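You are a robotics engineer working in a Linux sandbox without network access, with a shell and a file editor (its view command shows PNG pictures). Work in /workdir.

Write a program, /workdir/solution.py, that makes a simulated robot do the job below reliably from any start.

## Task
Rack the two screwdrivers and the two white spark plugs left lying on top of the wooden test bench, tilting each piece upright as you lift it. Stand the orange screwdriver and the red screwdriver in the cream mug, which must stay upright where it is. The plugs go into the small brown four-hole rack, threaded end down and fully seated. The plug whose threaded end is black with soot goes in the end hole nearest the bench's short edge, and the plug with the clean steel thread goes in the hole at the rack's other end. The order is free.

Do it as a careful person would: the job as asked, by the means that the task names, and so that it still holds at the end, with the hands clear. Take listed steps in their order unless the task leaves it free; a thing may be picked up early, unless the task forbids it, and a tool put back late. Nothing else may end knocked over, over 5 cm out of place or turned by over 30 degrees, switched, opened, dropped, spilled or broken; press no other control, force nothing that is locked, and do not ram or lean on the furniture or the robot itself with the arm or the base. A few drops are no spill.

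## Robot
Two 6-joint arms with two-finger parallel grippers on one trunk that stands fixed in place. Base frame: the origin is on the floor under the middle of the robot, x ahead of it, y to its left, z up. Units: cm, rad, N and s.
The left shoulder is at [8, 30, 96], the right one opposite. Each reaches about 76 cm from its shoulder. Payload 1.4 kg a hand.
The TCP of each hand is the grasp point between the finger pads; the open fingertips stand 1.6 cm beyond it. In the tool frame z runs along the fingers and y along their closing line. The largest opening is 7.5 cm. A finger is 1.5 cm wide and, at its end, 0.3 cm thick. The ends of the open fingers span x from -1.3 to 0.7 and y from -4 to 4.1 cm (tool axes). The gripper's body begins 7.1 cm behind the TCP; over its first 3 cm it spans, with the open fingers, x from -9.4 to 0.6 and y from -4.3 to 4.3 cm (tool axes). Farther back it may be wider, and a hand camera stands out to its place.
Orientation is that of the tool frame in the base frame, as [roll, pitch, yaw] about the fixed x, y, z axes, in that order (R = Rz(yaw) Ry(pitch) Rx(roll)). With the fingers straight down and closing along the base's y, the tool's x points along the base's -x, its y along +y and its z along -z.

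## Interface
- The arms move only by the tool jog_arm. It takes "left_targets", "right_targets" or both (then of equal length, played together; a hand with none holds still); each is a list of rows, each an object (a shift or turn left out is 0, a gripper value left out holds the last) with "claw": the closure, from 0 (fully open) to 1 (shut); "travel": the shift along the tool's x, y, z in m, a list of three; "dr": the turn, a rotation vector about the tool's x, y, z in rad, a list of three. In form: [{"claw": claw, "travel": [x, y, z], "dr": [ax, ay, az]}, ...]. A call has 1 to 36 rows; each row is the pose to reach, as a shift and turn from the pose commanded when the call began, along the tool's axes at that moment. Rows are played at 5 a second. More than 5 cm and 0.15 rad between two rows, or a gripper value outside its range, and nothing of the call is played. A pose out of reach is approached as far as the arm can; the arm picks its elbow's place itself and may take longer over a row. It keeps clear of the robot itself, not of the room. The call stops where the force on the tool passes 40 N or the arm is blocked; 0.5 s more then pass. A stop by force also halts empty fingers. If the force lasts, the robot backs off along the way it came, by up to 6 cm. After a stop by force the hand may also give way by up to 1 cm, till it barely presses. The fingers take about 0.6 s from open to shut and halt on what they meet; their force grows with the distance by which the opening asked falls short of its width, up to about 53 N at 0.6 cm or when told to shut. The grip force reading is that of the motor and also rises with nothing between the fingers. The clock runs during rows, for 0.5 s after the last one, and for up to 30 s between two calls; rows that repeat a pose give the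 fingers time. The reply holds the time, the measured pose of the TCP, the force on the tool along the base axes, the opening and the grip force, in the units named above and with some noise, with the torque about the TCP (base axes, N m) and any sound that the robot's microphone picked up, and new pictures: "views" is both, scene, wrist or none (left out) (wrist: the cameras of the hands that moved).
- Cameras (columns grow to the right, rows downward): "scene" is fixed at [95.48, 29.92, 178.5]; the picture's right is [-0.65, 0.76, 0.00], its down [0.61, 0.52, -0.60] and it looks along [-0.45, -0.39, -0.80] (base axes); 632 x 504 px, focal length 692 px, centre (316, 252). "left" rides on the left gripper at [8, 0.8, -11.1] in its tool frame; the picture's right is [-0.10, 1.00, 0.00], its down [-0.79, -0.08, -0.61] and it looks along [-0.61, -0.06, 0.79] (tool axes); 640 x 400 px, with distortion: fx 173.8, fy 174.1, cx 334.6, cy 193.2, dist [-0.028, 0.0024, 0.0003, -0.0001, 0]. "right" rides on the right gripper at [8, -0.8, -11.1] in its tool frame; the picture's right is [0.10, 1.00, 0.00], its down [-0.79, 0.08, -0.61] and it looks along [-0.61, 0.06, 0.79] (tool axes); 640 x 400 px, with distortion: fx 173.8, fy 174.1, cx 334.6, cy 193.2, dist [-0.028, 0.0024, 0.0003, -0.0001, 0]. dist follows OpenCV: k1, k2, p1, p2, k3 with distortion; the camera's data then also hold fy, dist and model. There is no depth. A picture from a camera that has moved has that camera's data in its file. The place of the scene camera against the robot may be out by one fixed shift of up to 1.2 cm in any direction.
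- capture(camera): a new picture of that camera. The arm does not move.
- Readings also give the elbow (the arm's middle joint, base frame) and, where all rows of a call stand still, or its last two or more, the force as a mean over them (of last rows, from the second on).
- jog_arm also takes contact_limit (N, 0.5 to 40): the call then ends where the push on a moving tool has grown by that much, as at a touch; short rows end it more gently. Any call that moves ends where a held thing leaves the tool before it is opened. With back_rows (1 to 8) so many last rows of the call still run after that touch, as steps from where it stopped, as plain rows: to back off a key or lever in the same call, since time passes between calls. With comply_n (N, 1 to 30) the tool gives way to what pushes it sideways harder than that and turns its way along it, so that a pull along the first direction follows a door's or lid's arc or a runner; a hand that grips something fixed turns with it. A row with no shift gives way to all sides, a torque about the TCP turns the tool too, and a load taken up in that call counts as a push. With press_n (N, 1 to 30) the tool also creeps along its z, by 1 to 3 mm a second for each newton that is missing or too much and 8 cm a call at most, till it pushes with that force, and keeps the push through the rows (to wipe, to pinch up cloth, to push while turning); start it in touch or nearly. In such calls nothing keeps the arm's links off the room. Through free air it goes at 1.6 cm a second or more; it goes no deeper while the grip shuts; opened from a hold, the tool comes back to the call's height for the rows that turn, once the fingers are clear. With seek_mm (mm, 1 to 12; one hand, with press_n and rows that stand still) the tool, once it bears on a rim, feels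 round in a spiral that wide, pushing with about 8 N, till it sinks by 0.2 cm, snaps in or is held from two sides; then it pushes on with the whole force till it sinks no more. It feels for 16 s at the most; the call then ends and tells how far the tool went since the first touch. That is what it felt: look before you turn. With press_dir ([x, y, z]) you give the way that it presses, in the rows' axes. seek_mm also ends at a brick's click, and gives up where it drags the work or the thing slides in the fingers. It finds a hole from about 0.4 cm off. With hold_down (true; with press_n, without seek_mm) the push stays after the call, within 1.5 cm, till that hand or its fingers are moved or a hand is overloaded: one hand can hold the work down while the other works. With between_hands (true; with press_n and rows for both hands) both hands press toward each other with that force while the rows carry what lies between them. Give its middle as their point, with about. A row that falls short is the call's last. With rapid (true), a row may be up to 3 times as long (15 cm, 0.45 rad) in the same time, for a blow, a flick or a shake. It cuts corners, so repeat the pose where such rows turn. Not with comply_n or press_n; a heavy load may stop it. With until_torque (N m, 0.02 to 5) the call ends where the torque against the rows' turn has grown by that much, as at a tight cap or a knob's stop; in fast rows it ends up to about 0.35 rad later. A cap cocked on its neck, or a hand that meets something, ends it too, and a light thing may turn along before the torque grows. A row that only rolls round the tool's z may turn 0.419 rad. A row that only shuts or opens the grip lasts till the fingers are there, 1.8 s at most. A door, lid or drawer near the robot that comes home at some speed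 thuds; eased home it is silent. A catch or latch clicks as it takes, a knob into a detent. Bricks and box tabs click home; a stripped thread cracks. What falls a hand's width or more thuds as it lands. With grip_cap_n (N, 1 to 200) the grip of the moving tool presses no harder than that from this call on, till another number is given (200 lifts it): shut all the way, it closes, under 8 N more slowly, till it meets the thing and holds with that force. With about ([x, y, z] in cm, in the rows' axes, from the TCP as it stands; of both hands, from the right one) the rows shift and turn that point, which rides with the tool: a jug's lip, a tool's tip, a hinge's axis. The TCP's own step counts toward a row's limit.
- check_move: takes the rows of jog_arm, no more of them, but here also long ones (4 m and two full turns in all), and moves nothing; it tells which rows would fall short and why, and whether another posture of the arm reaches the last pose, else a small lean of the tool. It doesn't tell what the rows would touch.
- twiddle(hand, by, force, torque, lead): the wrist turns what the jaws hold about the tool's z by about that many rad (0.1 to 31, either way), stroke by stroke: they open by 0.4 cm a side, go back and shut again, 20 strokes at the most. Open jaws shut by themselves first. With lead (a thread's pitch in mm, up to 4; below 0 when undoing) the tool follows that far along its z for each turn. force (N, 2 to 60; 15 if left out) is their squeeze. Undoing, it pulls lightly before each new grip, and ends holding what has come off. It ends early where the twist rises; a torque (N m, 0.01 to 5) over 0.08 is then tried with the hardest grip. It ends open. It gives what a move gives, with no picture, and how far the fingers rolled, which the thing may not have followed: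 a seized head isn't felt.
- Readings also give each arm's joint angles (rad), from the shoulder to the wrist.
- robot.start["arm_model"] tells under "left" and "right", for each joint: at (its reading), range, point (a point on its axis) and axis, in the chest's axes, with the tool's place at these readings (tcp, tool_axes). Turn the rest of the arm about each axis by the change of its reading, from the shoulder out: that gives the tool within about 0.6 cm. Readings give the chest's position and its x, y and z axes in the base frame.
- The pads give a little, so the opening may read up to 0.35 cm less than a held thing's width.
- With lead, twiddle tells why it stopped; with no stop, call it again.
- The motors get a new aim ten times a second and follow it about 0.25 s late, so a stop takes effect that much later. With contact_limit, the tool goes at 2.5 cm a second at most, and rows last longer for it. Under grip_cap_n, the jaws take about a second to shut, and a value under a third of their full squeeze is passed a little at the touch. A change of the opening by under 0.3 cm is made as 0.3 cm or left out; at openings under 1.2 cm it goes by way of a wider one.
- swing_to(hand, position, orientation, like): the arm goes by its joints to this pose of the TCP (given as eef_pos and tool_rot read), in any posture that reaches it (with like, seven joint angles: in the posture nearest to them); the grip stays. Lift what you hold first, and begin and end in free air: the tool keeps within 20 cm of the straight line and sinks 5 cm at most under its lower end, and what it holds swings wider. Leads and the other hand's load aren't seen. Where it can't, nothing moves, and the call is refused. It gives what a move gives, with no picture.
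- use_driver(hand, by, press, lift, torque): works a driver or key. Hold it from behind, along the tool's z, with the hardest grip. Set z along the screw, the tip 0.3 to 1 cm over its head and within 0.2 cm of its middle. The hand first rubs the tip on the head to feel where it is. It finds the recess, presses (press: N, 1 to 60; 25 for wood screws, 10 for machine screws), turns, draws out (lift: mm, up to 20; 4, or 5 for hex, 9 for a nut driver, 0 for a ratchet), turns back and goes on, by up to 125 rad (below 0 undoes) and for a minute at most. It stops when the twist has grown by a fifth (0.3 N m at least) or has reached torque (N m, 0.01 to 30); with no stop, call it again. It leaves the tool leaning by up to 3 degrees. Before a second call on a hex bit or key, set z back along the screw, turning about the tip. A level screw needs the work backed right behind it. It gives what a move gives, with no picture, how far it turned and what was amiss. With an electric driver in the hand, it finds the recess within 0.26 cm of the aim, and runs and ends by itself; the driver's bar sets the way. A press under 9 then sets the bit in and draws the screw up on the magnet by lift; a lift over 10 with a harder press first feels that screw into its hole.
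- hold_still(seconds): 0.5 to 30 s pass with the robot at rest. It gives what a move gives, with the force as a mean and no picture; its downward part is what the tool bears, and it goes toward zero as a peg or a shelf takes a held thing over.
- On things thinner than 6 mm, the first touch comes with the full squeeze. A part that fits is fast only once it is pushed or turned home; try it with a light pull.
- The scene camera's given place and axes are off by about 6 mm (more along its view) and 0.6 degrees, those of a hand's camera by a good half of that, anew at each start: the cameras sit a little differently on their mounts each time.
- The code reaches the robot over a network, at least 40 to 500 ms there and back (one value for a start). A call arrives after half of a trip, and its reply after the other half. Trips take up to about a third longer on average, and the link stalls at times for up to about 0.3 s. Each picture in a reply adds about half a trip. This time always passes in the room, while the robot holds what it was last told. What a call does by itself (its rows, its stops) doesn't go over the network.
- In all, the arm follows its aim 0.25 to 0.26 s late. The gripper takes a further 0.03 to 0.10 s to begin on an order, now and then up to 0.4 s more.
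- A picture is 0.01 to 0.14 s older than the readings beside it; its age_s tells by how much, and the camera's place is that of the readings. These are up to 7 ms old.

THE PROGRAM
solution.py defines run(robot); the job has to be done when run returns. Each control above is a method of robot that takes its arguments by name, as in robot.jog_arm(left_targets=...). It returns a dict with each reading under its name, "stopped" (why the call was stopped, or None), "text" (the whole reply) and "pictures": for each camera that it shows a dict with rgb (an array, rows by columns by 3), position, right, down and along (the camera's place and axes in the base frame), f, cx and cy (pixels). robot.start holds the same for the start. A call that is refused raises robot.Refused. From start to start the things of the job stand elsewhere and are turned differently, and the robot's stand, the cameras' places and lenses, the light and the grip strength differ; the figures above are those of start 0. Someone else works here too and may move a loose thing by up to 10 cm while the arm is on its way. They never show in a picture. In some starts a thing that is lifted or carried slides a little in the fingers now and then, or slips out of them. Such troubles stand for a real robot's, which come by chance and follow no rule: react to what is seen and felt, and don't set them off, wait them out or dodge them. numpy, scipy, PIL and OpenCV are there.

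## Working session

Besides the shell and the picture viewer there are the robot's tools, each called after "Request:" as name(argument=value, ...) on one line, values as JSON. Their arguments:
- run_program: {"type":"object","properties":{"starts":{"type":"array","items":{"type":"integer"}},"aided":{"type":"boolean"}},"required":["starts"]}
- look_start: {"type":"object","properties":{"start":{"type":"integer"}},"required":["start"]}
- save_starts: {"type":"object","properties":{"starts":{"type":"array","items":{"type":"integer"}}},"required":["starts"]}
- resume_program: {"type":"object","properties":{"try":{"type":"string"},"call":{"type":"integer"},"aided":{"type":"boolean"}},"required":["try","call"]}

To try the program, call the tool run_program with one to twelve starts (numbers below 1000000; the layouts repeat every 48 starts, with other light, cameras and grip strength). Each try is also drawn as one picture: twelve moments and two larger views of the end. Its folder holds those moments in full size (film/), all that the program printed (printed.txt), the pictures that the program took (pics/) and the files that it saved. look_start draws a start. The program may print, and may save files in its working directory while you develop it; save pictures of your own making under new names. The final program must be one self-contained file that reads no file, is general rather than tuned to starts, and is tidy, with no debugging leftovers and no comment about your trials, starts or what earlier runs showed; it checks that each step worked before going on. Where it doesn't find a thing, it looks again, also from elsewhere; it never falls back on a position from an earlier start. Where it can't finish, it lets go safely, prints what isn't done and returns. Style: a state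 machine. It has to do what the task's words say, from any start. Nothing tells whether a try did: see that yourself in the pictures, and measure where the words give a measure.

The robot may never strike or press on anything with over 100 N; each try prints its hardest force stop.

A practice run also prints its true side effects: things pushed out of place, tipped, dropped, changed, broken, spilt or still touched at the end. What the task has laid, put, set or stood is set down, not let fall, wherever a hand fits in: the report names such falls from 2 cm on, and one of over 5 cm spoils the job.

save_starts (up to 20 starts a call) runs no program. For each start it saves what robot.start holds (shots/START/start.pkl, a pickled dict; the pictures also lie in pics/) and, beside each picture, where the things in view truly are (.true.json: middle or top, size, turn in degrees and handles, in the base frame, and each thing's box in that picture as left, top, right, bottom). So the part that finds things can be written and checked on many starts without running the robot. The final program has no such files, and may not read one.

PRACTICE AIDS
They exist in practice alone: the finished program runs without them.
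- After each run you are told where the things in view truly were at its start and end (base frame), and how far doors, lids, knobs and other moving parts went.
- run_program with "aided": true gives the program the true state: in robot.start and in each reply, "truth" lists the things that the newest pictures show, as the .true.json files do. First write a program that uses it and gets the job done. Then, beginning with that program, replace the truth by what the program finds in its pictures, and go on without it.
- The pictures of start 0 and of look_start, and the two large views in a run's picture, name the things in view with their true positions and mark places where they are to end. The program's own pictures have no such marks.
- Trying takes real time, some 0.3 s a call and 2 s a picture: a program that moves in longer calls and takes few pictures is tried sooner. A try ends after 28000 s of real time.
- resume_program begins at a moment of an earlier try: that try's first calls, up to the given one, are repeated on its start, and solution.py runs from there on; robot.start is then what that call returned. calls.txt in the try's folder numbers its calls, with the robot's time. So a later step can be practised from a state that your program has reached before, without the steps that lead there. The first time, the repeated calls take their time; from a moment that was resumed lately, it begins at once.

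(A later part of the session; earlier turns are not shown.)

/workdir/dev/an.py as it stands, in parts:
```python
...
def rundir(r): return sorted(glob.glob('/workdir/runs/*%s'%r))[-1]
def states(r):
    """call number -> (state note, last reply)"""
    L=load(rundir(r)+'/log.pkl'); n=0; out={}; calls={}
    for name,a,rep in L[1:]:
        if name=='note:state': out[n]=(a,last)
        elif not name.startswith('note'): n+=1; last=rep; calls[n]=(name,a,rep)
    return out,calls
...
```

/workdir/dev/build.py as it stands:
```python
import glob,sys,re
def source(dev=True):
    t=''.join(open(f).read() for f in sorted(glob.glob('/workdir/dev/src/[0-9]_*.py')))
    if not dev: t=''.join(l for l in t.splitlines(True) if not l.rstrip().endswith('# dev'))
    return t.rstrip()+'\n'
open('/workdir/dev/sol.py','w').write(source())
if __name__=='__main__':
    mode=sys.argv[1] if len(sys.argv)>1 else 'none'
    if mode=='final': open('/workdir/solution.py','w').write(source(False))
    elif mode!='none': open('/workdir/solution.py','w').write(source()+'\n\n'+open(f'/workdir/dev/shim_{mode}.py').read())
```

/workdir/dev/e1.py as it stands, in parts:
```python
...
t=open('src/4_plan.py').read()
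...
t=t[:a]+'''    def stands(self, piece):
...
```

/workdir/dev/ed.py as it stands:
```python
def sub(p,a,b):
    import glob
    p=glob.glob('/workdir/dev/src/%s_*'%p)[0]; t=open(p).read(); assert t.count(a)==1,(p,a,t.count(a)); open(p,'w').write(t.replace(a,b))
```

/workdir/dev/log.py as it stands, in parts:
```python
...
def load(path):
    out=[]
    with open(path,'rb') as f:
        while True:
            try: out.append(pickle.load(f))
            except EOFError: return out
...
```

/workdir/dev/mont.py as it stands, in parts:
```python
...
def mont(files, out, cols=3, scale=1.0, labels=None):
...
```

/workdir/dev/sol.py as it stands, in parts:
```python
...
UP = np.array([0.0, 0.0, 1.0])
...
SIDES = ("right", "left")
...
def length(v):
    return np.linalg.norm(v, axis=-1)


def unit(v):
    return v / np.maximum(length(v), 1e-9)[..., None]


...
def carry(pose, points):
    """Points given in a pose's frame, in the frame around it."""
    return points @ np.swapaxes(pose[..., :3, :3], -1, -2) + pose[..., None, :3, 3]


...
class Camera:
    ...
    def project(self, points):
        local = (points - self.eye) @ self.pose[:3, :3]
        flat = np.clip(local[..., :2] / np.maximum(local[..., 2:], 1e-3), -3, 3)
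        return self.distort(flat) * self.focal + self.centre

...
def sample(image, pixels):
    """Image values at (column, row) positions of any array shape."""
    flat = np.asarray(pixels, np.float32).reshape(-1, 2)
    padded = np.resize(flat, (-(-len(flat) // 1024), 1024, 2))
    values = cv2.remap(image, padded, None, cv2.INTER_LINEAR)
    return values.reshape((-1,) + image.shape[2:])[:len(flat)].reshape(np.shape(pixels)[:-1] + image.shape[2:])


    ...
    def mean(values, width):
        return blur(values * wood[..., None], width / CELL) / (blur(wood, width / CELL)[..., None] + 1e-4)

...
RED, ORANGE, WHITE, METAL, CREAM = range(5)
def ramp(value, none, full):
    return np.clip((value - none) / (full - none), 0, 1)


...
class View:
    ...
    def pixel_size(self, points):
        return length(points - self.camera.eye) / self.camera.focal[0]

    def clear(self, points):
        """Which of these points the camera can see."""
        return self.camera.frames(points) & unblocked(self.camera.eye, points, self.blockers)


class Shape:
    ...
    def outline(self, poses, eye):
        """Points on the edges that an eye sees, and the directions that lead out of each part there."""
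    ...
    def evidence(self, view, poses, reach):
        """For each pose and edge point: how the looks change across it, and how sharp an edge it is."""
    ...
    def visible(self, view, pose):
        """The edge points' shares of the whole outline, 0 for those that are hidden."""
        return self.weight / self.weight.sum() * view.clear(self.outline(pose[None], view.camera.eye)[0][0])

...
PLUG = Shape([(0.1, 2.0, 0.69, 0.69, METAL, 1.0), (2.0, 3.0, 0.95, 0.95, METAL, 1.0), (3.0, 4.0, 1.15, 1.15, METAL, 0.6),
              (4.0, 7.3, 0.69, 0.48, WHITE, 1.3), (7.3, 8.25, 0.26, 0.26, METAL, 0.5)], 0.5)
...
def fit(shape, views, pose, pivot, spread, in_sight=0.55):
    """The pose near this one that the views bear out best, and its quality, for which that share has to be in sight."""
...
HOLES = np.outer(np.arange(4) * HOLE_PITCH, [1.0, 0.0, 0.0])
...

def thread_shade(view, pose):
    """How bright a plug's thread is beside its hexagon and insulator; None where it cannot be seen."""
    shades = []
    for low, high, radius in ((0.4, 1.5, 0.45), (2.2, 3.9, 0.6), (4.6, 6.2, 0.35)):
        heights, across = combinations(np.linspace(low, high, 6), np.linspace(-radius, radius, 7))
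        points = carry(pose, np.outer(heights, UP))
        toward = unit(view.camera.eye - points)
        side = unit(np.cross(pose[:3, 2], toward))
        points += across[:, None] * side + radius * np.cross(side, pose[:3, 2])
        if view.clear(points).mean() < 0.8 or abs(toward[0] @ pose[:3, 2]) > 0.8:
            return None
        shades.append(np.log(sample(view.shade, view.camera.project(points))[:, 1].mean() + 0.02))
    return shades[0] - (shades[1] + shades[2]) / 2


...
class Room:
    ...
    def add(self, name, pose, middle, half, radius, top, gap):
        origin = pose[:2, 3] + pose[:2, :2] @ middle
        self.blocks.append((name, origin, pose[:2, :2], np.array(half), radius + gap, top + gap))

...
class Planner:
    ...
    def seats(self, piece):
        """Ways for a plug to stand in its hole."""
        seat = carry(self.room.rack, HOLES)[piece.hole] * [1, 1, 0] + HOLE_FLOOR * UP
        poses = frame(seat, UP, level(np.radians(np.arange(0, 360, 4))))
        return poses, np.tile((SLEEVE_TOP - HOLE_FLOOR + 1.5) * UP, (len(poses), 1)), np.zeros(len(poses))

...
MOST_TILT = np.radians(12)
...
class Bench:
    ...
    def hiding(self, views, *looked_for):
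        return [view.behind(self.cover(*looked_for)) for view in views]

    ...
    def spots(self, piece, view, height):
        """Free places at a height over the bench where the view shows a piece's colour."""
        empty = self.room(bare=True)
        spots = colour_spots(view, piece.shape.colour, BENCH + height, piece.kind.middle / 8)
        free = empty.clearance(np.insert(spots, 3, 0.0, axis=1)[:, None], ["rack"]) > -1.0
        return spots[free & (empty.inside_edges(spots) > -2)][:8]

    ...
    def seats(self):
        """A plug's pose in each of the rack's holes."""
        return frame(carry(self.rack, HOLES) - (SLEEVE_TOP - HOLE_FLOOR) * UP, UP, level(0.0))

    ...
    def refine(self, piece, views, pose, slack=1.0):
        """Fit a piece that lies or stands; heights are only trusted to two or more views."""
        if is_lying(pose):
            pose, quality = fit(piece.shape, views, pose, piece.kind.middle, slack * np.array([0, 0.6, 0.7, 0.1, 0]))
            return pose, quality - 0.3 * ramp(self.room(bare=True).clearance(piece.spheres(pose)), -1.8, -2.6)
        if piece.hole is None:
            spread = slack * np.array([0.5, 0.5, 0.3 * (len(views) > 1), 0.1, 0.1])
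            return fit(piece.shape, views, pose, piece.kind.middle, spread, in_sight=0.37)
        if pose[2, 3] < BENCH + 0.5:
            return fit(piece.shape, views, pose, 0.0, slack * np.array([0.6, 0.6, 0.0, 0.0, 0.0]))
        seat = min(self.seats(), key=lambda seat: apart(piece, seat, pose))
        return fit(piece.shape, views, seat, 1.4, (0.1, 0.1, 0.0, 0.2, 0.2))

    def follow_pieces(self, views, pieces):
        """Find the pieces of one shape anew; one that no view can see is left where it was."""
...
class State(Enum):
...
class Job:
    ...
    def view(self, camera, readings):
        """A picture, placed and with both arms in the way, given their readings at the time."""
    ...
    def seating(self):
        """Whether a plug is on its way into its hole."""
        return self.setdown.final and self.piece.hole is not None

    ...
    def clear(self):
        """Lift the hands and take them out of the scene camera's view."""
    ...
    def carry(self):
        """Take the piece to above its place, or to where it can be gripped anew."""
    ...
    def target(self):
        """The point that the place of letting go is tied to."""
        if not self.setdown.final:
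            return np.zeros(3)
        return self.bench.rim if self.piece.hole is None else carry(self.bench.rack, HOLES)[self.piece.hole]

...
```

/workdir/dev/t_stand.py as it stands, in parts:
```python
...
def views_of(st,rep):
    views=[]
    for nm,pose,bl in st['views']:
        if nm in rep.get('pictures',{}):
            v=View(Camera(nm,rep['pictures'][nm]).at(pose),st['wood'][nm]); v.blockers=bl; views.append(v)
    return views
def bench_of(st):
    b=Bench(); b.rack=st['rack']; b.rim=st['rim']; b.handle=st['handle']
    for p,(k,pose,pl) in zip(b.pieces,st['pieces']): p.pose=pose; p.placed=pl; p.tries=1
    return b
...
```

View /workdir/dev/m1.png

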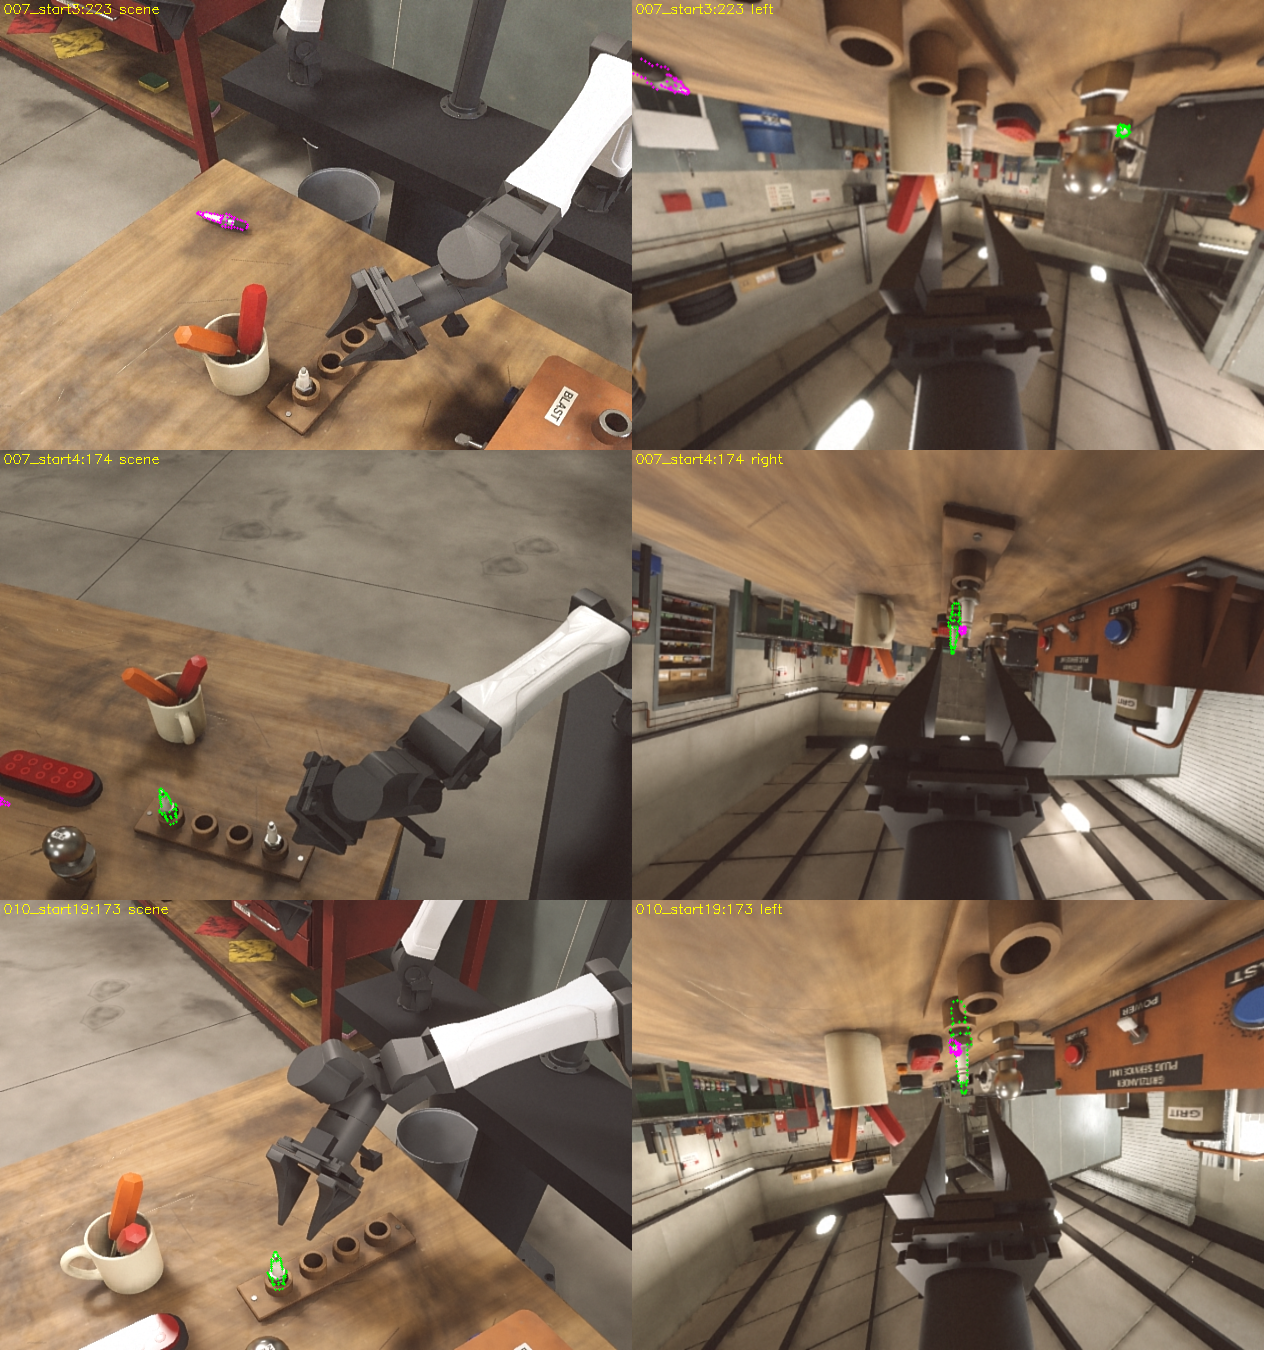

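```bash
cd /workdir/dev; python - <<'EOF'
from ed import sub
sub('3',"    return spots[view.clear(spots) & (view.pixel_size(spots) < 0.26)]","    return spots[view.clear(spots) & (view.pixel_size(spots) < 0.26) & (unit(view.camera.eye - spots)[:, 2] > 0.35)]")
EOF
python build.py; cat > t_two.py <<'EOF'
from t_stand import *
import sol
sol.note=lambda *a: print('   ',*a)
ims=[];lab=[]
for arg in sys.argv[1:]:
    r,n=arg.split(':'); n=int(n); S,C=states(r)
    st,rep=S[n]; b=bench_of(st); views=views_of(st,rep)
    mid=carry(b.rack,HOLES).mean(0)
    print(arg,[(t['name'][:6],t['centre'],t.get('tilt')) for t in rep['truth'] if 'centre' in t and ('spare' in t['name'] or 'foul' in t['name'])])
    for p in b.pieces[2:]: p.pose=None; p.placed=False
    vs=b.hiding(views,'clean plug','sooty plug')
    b.follow_pieces(vs,b.pieces[2:])
    for v in views:
        c=v.camera; px=c.project(mid); half=15*c.focal[0]/((mid-c.eye)@c.pose[:3,2]); size=500
        U,V=np.meshgrid(np.linspace(-half,half,size),np.linspace(-half,half,size))
        im=cv2.remap(c.rgb[...,::-1].astype(np.uint8),(np.dstack([U,V])+px).astype(np.float32),None,cv2.INTER_CUBIC)
        for p in b.pieces[2:]:
            if p.pose is not None:
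                for q in c.project(p.shape.outline(p.pose[None],c.eye)[0][0]): cv2.circle(im,tuple(((q-px+half)/(2*half)*(size-1)).astype(int)),1,(255,0,255) if p.hole==0 else (0,255,0),-1)
        ims.append(im); lab.append('%s %s'%(arg,c.name))
mont(ims,'m1.png',3,1,lab)
EOF
python t_two.py 009_start9:214 010_start31:99 010_start31:121
```

```text
009_start9:214 [('spare ', [64.5, 16.8, 91.3], 0), ('fouled', [49.5, 17.1, 91.3], 0)]
    2 [([49.4, 17.0, 87.2], 0.95), ([54.1, 17.9, 87.5], 0.47), ([59.1, 17.8, 87.5], 0.49), ([64.2, 17.0, 87.2], 0.93), ([59.6, 27.5, 87.0], 0.92), ([47.8, 20.2, 87.0], 1.03), ([63.2, 19.2, 87.0], 0.88), ([42.4, 28.0, 87.0], 0.89)]
    shades [None, None]
010_start31:99 [('spare ', [64.5, -2.9, 91.3], 0), ('fouled', [45.0, -19.1, 87.0], 90)]
    2 [([47.8, -3.7, 87.5], 0.56), ([52.9, -3.7, 87.4], 0.57), ([57.9, -3.8, 87.5], 0.6), ([63.3, -3.2, 87.2], 0.86), ([43.8, -15.2, 87.0], 1.19), ([62.1, -4.2, 87.0], 0.9), ([54.7, -10.1, 87.0], 0.76), ([44.1, -24.7, 87.0], 0.74), ([54.7, -10.1, 87.0], 0.76)]
    shades [-1.0214609, None]
010_start31:121 [('spare ', [64.5, -2.9, 91.3], 0), ('fouled', [49.4, -2.9, 91.3], 0)]
    2 [([48.3, -3.1, 87.2], 0.9), ([53.7, -3.7, 87.4], 0.52), ([57.9, -3.8, 87.5], 0.6), ([63.4, -3.1, 87.2], 0.88), ([46.1, -4.4, 87.0], 0.96), ([62.1, -4.2, 87.0], 0.9), ([38.2, -9.3, 87.0], 0.84), ([54.7, -10.1, 87.0], 0.76)]
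    shades [None, None]
```

View /workdir/dev/m1.png

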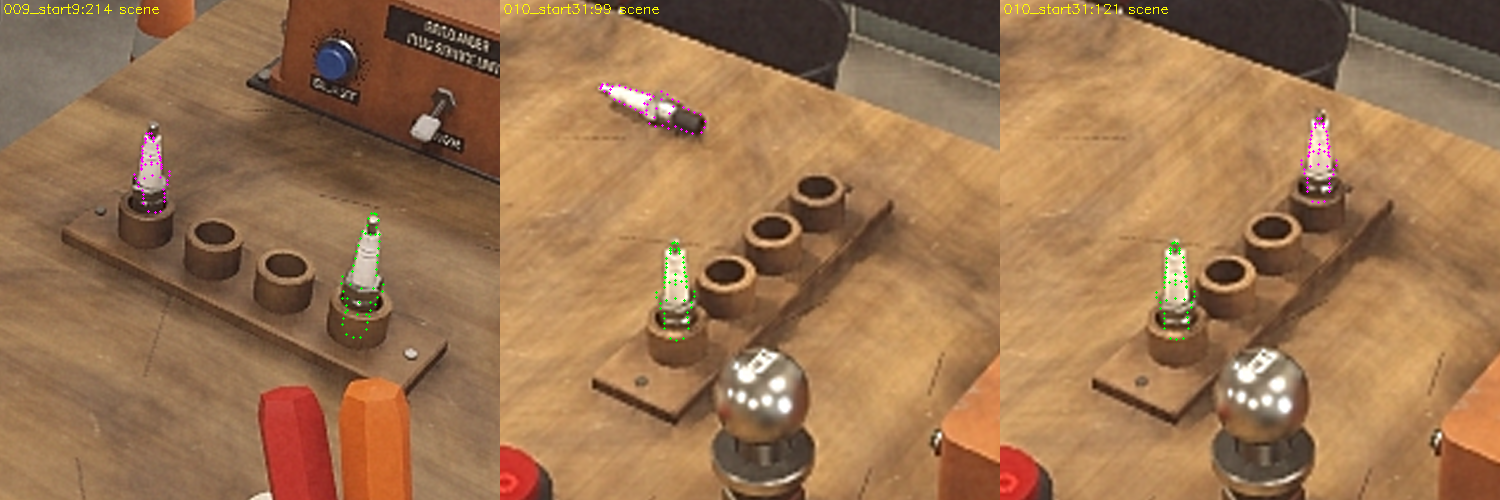

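```bash
cd /workdir/dev; cat > t_white.py <<'EOF'
from t_stand import *
rows=[]
for r in sys.argv[2:]:
    S,C=states(r); seen=set()
    for n,(st,rep) in S.items():
        if st['held'] or len(st['views'])>2 or 'truth' not in rep: continue
        ts=[t for t in rep['truth'] if 'centre' in t and ('spare' in t['name'] or 'foul' in t['name'])]
        key=(len(st['views']),str([np.round(t['centre']) for t in ts if t['centre'][2]>90]))
        if key in seen: continue
        seen.add(key)
        b=bench_of(st); vs=b.hiding(views_of(st,rep),'clean plug','sooty plug'); p=b.pieces[2]
        for seat in b.seats():
            occ=any(length(np.array(t['centre'])[:2]-seat[:2,3])<2.2 and abs(t['centre'][2]-91.3)<0.3 for t in ts)
            f,q=b.refine(p,vs,seat); w=[]
            for v in vs:
                s=p.shape.visible(v,f)*(p.shape.look==WHITE); full=(p.shape.weight*(p.shape.look==WHITE)).sum()/p.shape.weight.sum()
                w.append((s@p.shape.evidence(v,f[None],0.3)[0][0]/max(s.sum(),1e-6) if s.sum()>0.4*full else np.nan))
            rows.append((r,n,len(vs),occ,q,w[0],w[1] if len(w)>1 else np.nan))
pickle.dump(rows,open(sys.argv[1],'wb'))
EOF
R=$(ls ../runs | grep -E "^0(07|09|10|11|12)" | grep -v 009_start8); A=$(echo $R | tr ' ' '\n' | awk 'NR%2'); B=$(echo $R | tr ' ' '\n' | awk 'NR%2==0'); export OMP_NUM_THREADS=1 OPENBLAS_NUM_THREADS=1; (python t_white.py w1.pkl $A &  python t_white.py w2.pkl $B; wait); python - <<'EOF'
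import pickle,numpy as np
np.set_printoptions(precision=2,suppress=True)
R=pickle.load(open('w1.pkl','rb'))+pickle.load(open('w2.pkl','rb'))
A=np.array([r[2:] for r in R],float)
for nv in (1,2):
  for occ in (1,0):
    a=A[(A[:,0]==nv)&(A[:,1]==occ)]; P=[0,2,10,50,90,98,100]
    print(nv,'occ' if occ else 'empty',len(a),'q',np.percentile(a[:,2],P),'\n    scene',np.nanpercentile(a[:,3],P),np.isnan(a[:,3]).sum(),'\n    hand',np.nanpercentile(a[:,4],P) if nv==2 else '')
EOF
```

```text
1 occ 69 q [0.68 0.7  0.77 0.94 1.07 1.08 1.08] 
    scene [0.15 0.16 0.19 0.62 0.74 0.77 0.8 ] 0 
    hand 
1 empty 211 q [0.28 0.38 0.42 0.47 0.52 0.6  0.88] 
    scene [-0.05  0.    0.    0.    0.    0.    0.58] 0 
    hand 
2 occ 69 q [0.51 0.65 0.67 0.79 0.87 0.93 0.94] 
    scene [0.07 0.09 0.14 0.64 0.71 0.76 0.8 ] 0 
    hand [-0.01 -0.    0.12  0.25  0.36  0.44  0.48]
2 empty 211 q [0.   0.26 0.33 0.41 0.49 0.54 0.69] 
    scene [-0.04  0.    0.    0.    0.    0.    0.39] 19 
    hand [-0.18 -0.05 -0.02  0.    0.11  0.21  0.31]
```

```bash
cd /workdir/dev; python - <<'EOF'
from ed import sub
sub('6','''        return fit(piece.shape, views, seat, 1.4, (0.1, 0.1, 0.0, 0.2, 0.2))
''','''        pose, quality = fit(piece.shape, views, seat, 1.4, (0.1, 0.1, 0.0, 0.2, 0.2))
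        return pose, quality + 0.2 if shows_insulator(views, pose) else 0.0
''')
sub('3','''def thread_shade(''','''def shows_insulator(views, pose):
    """Whether the first view that has a plug's insulator in sight is white there."""
    points = carry(pose, np.outer([5.0, 5.7, 6.4], UP))
    return next((sample(view.looks, view.camera.project(points))[:, WHITE].mean() > 0.15
                 for view in views if view.clear(points).all()), False)


def thread_shade(''')
EOF
python build.py; R=$(ls ../runs | grep -E "^0(07|09|10|11|12)" | grep -v 009_start8); A=$(echo $R | tr ' ' '\n' | awk 'NR%2'); B=$(echo $R | tr ' ' '\n' | awk 'NR%2==0'); export OMP_NUM_THREADS=1 OPENBLAS_NUM_THREADS=1; (python t_white.py w1.pkl $A &  python t_white.py w2.pkl $B; wait); python - <<'EOF'
import pickle,numpy as np
np.set_printoptions(precision=2,suppress=True)
R=pickle.load(open('w1.pkl','rb'))+pickle.load(open('w2.pkl','rb'))
for r in R:
    if (r[3] and r[4]<0.75) or (not r[3] and r[4]>0): print(r[:4],np.array(r[4:]))
EOF
(python t_plugs.py -s $A > o1.txt 2>&1 &  python t_plugs.py -s $B > o2.txt 2>&1; wait); echo scratch; cat o1.txt o2.txt | awk 'NF>2' | head -30
```

```text
('007_start3', 179, 2, True) [0.71 0.07 0.  ]
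('009_start10', 151, 2, True) [0.   0.11 0.31]
('011_start18', 146, 1, False) [1.08 0.58  nan]
('011_start18', 171, 1, False) [1.06 0.57  nan]
('007_start4', 149, 2, True) [0.   0.14 0.44]
('007_start4', 174, 2, True) [0.   0.15 0.27]
('007_start4', 177, 1, True) [0.   0.19  nan]
('011_start17', 159, 2, True) [0.   0.14 0.19]
('011_start17', 163, 1, True) [0.   0.15  nan]
('011_start17', 183, 2, True) [0.   0.13 0.15]
('011_start17', 183, 2, True) [0.   0.14 0.12]
('011_start17', 186, 1, True) [0.   0.15  nan]
scratch
009_start10 151 2 clean plug err 24.9 tilt 90 placed False | true [64.5, 12.0, 91.3] 0
009_start10 151 2 sooty plug MISSING [45.0, -4.1, 87.0] 90
009_start10 160 2 clean plug err 12.4 tilt 90 placed False | true [64.5, 12.0, 91.3] 0
012_start15 393 2 clean plug err 1.5 tilt 2 placed True | true [64.3, 17.0, 91.3] 0
tilts 89 [1.85 3.91 5.18 5.25]
007_start4 149 2 clean plug MISSING [64.6, 12.1, 91.3] 0
007_start4 149 2 sooty plug MISSING [45.0, -4.1, 87.0] 90
007_start4 174 2 clean plug MISSING [64.6, 12.1, 91.3] 0
007_start4 177 1 sooty plug MISSING [49.6, 12.2, 91.3] 0
009_start7 158 2 sooty plug MISSING [45.0, 0.9, 87.0] 90
010_start19 173 2 sooty plug MISSING [45.0, 0.9, 87.0] 90
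011_start11 170 2 sooty plug MISSING [50.0, 0.9, 87.0] 90
011_start13 339 1 sooty plug err 4.6 tilt 90 placed False | true [52.7, 24.6, 90.1] 0
011_start17 159 2 clean plug MISSING [64.4, 12.2, 91.3] 0
011_start17 159 2 sooty plug MISSING [45.0, -4.0, 87.0] 90
011_start17 163 1 clean plug MISSING [64.4, 12.2, 91.3] 0
011_start17 183 2 clean plug MISSING [64.4, 12.2, 91.3] 0
011_start17 183 2 sooty plug MISSING [49.7, 12.1, 91.3] 0
011_start17 186 1 clean plug MISSING [64.4, 12.2, 91.3] 0
tilts 71 [2.22 4.1  4.67 4.88]
```

```bash
cd /workdir/dev; cat > t3.py <<'EOF'
from t_stand import *
ims=[];lab=[]
for arg in sys.argv[1:]:
    r,n=arg.split(':'); n=int(n); S,C=states(r)
    st,rep=S[n]; b=bench_of(st); v=views_of(st,rep)[0]; c=v.camera
    print(arg,[(t['name'][:6],t['centre'],t.get('tilt')) for t in rep['truth'] if 'centre' in t and ('spare' in t['name'] or 'foul' in t['name'])],st['wood']['scene'],c.eye)
    seat=b.seats()[3]; mid=seat[:3,3]+4*UP; px=c.project(mid); half=6*c.focal[0]/((mid-c.eye)@c.pose[:3,2]); size=300
    f,_=fit(PLUG,[v],seat,1.4,(0.1,0.1,0,0.2,0.2)); pts=carry(f,np.outer([5,5.7,6.4],UP)); print(sample(c.rgb,c.project(pts)).round(),sample(v.looks,c.project(pts))[:,[WHITE,METAL]].T)
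    U,V=np.meshgrid(np.linspace(-half,half,size),np.linspace(-half,half,size)); M=(np.dstack([U,V])+px).astype(np.float32)
    ims+=[cv2.remap(c.rgb[...,::-1].astype(np.uint8),M,None,cv2.INTER_CUBIC),cv2.remap((np.dstack([v.looks[...,WHITE]]*3)*255).astype(np.uint8),M,None,cv2.INTER_CUBIC)]; lab+=[arg,'']
mont(ims,'m1.png',4,1,lab)
EOF
python t3.py 011_start17:186 007_start4:177 009_start10:151 011_start18:171
```

```text
011_start17:186 [('spare ', [64.4, 12.2, 91.3], 0), ('fouled', [49.7, 12.1, 91.3], 0)] [190.18 152.   115.8 ] [ 15.34  48.17 165.39]
[[217. 199. 176.]
 [216. 200. 178.]
 [208. 193. 173.]] [[0.1  0.13 0.11]
 [1.   1.   1.  ]]
007_start4:177 [('spare ', [64.6, 12.1, 91.3], 0), ('fouled', [49.6, 12.2, 91.3], 0)] [131.73 103.79  79.12] [ 30.55  51.45 170.91]
[[156. 146. 127.]
 [148. 137. 120.]
 [195. 185. 169.]] [[0.16 0.07 0.57]
 [1.   0.99 1.  ]]
009_start10:151 [('spare ', [64.5, 12.0, 91.3], 0), ('fouled', [45.0, -4.1, 87.0], 90)] [150.52 125.91 104.52] [ 29.88  59.57 162.02]
[[168. 164. 156.]
 [168. 162. 154.]
 [190. 187. 183.]] [[0.08 0.04 0.39]
 [1.   1.   1.  ]]
011_start18:171 [('spare ', [64.3, 12.0, 91.3], 0), ('fouled', [49.5, 12.0, 91.3], 0)] [142.55 106.19  72.31] [122.81  19.73 155.24]
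[[196. 179. 160.]
 [203. 190. 172.]
 [161. 147. 129.]] [[0.85 0.98 0.53]
 [1.   1.   1.  ]]
```

View /workdir/dev/m1.png

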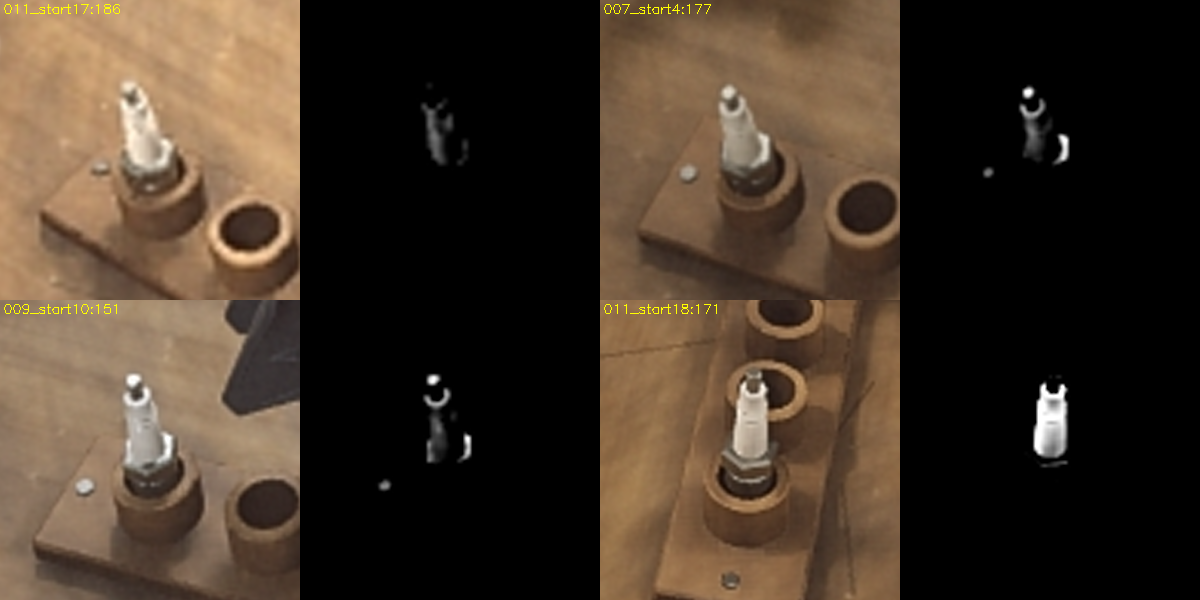

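```bash
cd /workdir/dev; python - <<'EOF'
from ed import sub
sub('6','''        return pose, quality + 0.2 if shows_insulator(views, pose) else 0.0
''','''        likely = 0.25 * ramp(quality, 0.5, 0.7) * (pose[2, 2] > np.cos(MOST_TILT))
        return pose, quality + likely if shows_insulator(views, pose) else 0.0
''')
sub('3','''    """Whether the first view that has a plug's insulator in sight is white there."""
    points = carry(pose, np.outer([5.0, 5.7, 6.4], UP))
    return next((sample(view.looks, view.camera.project(points))[:, WHITE].mean() > 0.15
                 for view in views if view.clear(points).all()), False)
''','''    """Whether the first view that has a plug's insulator in sight is pale and bright there."""
    points = carry(pose, np.outer([5.0, 5.7, 6.4], UP))
    for view in views:
        if view.clear(points).all():
            pixels = view.camera.project(points)
            return sample(view.looks, pixels)[:, METAL].mean() > 0.7 and sample(view.shade, pixels).mean() > 0.7
    return False
''')
EOF
python build.py; R=$(ls ../runs | grep -E "^0(07|09|10|11|12)" | grep -v 009_start8); A=$(echo $R | tr ' ' '\n' | awk 'NR%2'); B=$(echo $R | tr ' ' '\n' | awk 'NR%2==0'); export OMP_NUM_THREADS=1 OPENBLAS_NUM_THREADS=1; (python t_white.py w1.pkl $A &  python t_white.py w2.pkl $B; wait); python - <<'EOF'
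import pickle,numpy as np
np.set_printoptions(precision=2,suppress=True)
R=pickle.load(open('w1.pkl','rb'))+pickle.load(open('w2.pkl','rb'))
for r in R:
    if (r[3] and r[4]<0.85) or (not r[3] and r[4]>0): print(r[:4],np.array(r[4:]))
EOF
(python t_plugs.py -s $A > o1.txt 2>&1 &  python t_plugs.py -s $B > o2.txt 2>&1; wait); echo scratch; cat o1.txt o2.txt | awk 'NF>2' | head -30
```

```text
('007_start3', 179, 2, True) [0.52 0.07 0.  ]
('011_start18', 146, 1, False) [0.88 0.58  nan]
('011_start18', 168, 2, False) [0.69 0.39 0.19]
('011_start18', 171, 1, False) [0.86 0.57  nan]
('009_start7', 158, 2, False) [0.48  nan 0.05]
('011_start13', 207, 2, True) [0.71 0.8  0.01]
('011_start17', 183, 2, True) [0.82 0.13 0.15]
scratch
012_start15 393 2 clean plug err 1.5 tilt 2 placed True | true [64.3, 17.0, 91.3] 0
tilts 91 [1.85 3.9  5.18 5.25]
007_start4 149 2 sooty plug MISSING [45.0, -4.1, 87.0] 90
009_start7 158 2 sooty plug MISSING [45.0, 0.9, 87.0] 90
010_start19 173 2 sooty plug MISSING [45.0, 0.9, 87.0] 90
011_start11 170 2 sooty plug MISSING [50.0, 0.9, 87.0] 90
011_start13 339 1 sooty plug err 4.6 tilt 90 placed False | true [52.7, 24.6, 90.1] 0
011_start17 159 2 sooty plug MISSING [45.0, -4.0, 87.0] 90
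tilts 79 [2.11 3.98 4.64 4.88]
```

```bash
cd /workdir/dev; cat t_bench.py | head -40; cat track.py | head -30; python - <<'EOF'
from an import *
# opening drift while held
out=[]
for r in sorted(os.listdir('/workdir/runs')):
    if r[:3]<'009': continue
    L=load(rundir(r)+'/log.pkl'); n=0; w0={}; 
    for name,a,rep in L[1:]:
        if name.startswith('note'): continue
        n+=1
        for s in SIDES:
            rows=a.get(s+'_targets') if isinstance(a,dict) else None
            if rows and 'claw' in rows[-1]:
                if s in w0 and len(w0[s][1])>2:
                    ws=np.array([w for w in w0[s][1] if w>0.5]); 
                    if len(ws)>2: out.append((r,w0[s][0],ws[0],ws[1],ws[1:].min()-ws[1],ws[1:].max()-ws[1]))
                w0.pop(s,None)
                if rows[-1]['claw']>0.99: w0[s]=(n,[])
            if s in w0: w0[s][1].append(rep[s+'_grip_width'])
A=np.array([o[2:] for o in out])
for lo,hi in ((0.5,1.5),(1.5,2.3),(2.3,3.5)):
    a=A[(A[:,1]>lo)&(A[:,1]<hi)]; print(lo,hi,len(a),'first',np.percentile(a[:,0],[0,50,100]),'d01',np.percentile(a[:,1]-a[:,0],[0,10,50,90,100]),'min',np.percentile(a[:,2],[0,2,10,50]),'max',np.percentile(a[:,3],[50,90,98,100]))
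for o in out:
    if o[4]<-0.1 or o[5]>0.1: print(o[:2],np.array(o[2:]))
EOF
```

```text
import build,time,sys
from sol import *
import sol
sol.note=lambda *a: LOG.append(a)
from cam import truth,shot
from t_col import tpose
np.set_printoptions(suppress=True,linewidth=200,precision=2,legacy='1.25')
for s in map(int,sys.argv[1:]):
    LOG=[]
    st=shot(s); c=Camera('scene',st['pictures']['scene']); v=View(c,wood_colour([c]))
    for side in SIDES:
        tool,pts,_=chain(side,np.delete(st[side+'_joint angles'],2)); v=v.behind(np.r_[arm_spheres(tool,pts),moved_spheres(tool,finger_spheres(7.5))])
    b=Bench(); t=time.time(); b.update([v],b.pieces); t1=time.time(); b.update([v],b.pieces); t2=time.time()
    T=truth(s); g=lambda n:[tpose(t) for t in T if t['name']==n]
    e=[None if p.pose is None else round(min(apart(p,p.pose,x) for x in g(n)),1) for p,n in zip(b.pieces,['short screwdriver']*2+['spare spark plug','fouled spark plug'])]
    print(s,e,'mug',round(length(b.rim[:2]-g('mug')[0][:2,3]),1),'%.1f %.1fs'%(t1-t,t2-t1),[[q for _,q in a[1]] for a in LOG[:6] if a[0] in(0,1,2)])
import sys; sys.path.insert(0,'/workdir/dev')
from an import *
def track(r,side,lo,hi,key=None):
    S,C=states(r); aim=None
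    for n in sorted(C):
        name,a,rep=C[n]
        if name=='swing_to' and a['hand']==side: aim=np.delete(np.array(a['like']),2); 
        q=np.delete(np.array(rep[side+'_joint angles']),2) if side+'_joint angles' in rep else None
        if name=='jog_arm' and side+'_targets' in a and aim is not None:
            row=a[side+'_targets'][-1]
            T=chain(side,aim)[0]@pose_of(turn_of(np.array(row.get('dr',[0,0,0.]))),100*np.array(row.get('travel',[0,0,0.])))
            aim=solve(side,T)
            if rep['stopped']: aim=q
        if lo<=n<=hi and name=='jog_arm':
            t=[t for t in rep.get('truth',[]) if key and key in t['name'] and 'centre' in t]
            print(n,'rows',len(a.get(side+'_targets',[])),'q',np.round(q*1000),'aim-q',np.round((aim-q)*1000),'F',np.array(rep[side+'_force']),[(x['centre'],x['tilt']) for x in t])
if __name__=='__main__': track(sys.argv[1],sys.argv[2],int(sys.argv[3]),int(sys.argv[4]),sys.argv[5] if len(sys.argv)>5 else None)
0.5 1.5 53 first [0.84 1.15 1.18] d01 [-0.03  0.    0.    0.    0.03] min [-0.19 -0.06  0.    0.  ] max [0.   0.   0.02 0.03]
1.5 2.3 29 first [1.91 2.18 2.24] d01 [-0.16  0.    0.    0.    0.  ] min [-0.32 -0.24 -0.03  0.  ] max [0. 0. 0. 0.]
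2.3 3.5 68 first [2.52 2.9  2.93] d01 [-0.07  0.    0.    0.    0.  ] min [-0.23 -0.1  -0.02  0.  ] max [0. 0. 0. 0.]
('009_start6', 222) [ 2.21  2.21 -0.32  0.  ]
('009_start7', 112) [ 2.1   2.1  -0.17  0.  ]
('011_start16', 37) [ 2.78  2.78 -0.13  0.  ]
('011_start16', 73) [ 2.78  2.78 -0.23  0.  ]
('012_start13', 231) [ 1.13  1.13 -0.19  0.  ]
```

```bash
cd /workdir/dev; python - <<'EOF'
from ed import sub
sub('7','''        self.surveys = self.searches = self.dead_ends = self.misses = 0
''','''        self.surveys = self.searches = self.dead_ends = self.misses = 0
        self.gripped_width = 0.0
''')
sub('7','''            self.misses, piece.in_the_way = 0, False
''','''            self.misses, self.gripped_width, piece.in_the_way = 0, self.arm.width, False
''')
sub('7','''            shift = self.target() - before
''','''            if self.setdown.final and abs(self.arm.width - self.gripped_width) > 0.14:
                print(f"the {piece.name} has shifted in the fingers")
                self.misses, self.gripped_width = max(self.misses, 3), self.arm.width
                return State.CARRY
            shift = self.target() - before
''')
sub('7','''        if short < (0.3 if self.seating() else 0.7) or self.misses > 5:''','''        if short < (0.3 if self.seating() else 0.7) or not self.setdown.final or self.misses > 5:''')
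EOF
python build.py dev
```

```text
(no output)
```

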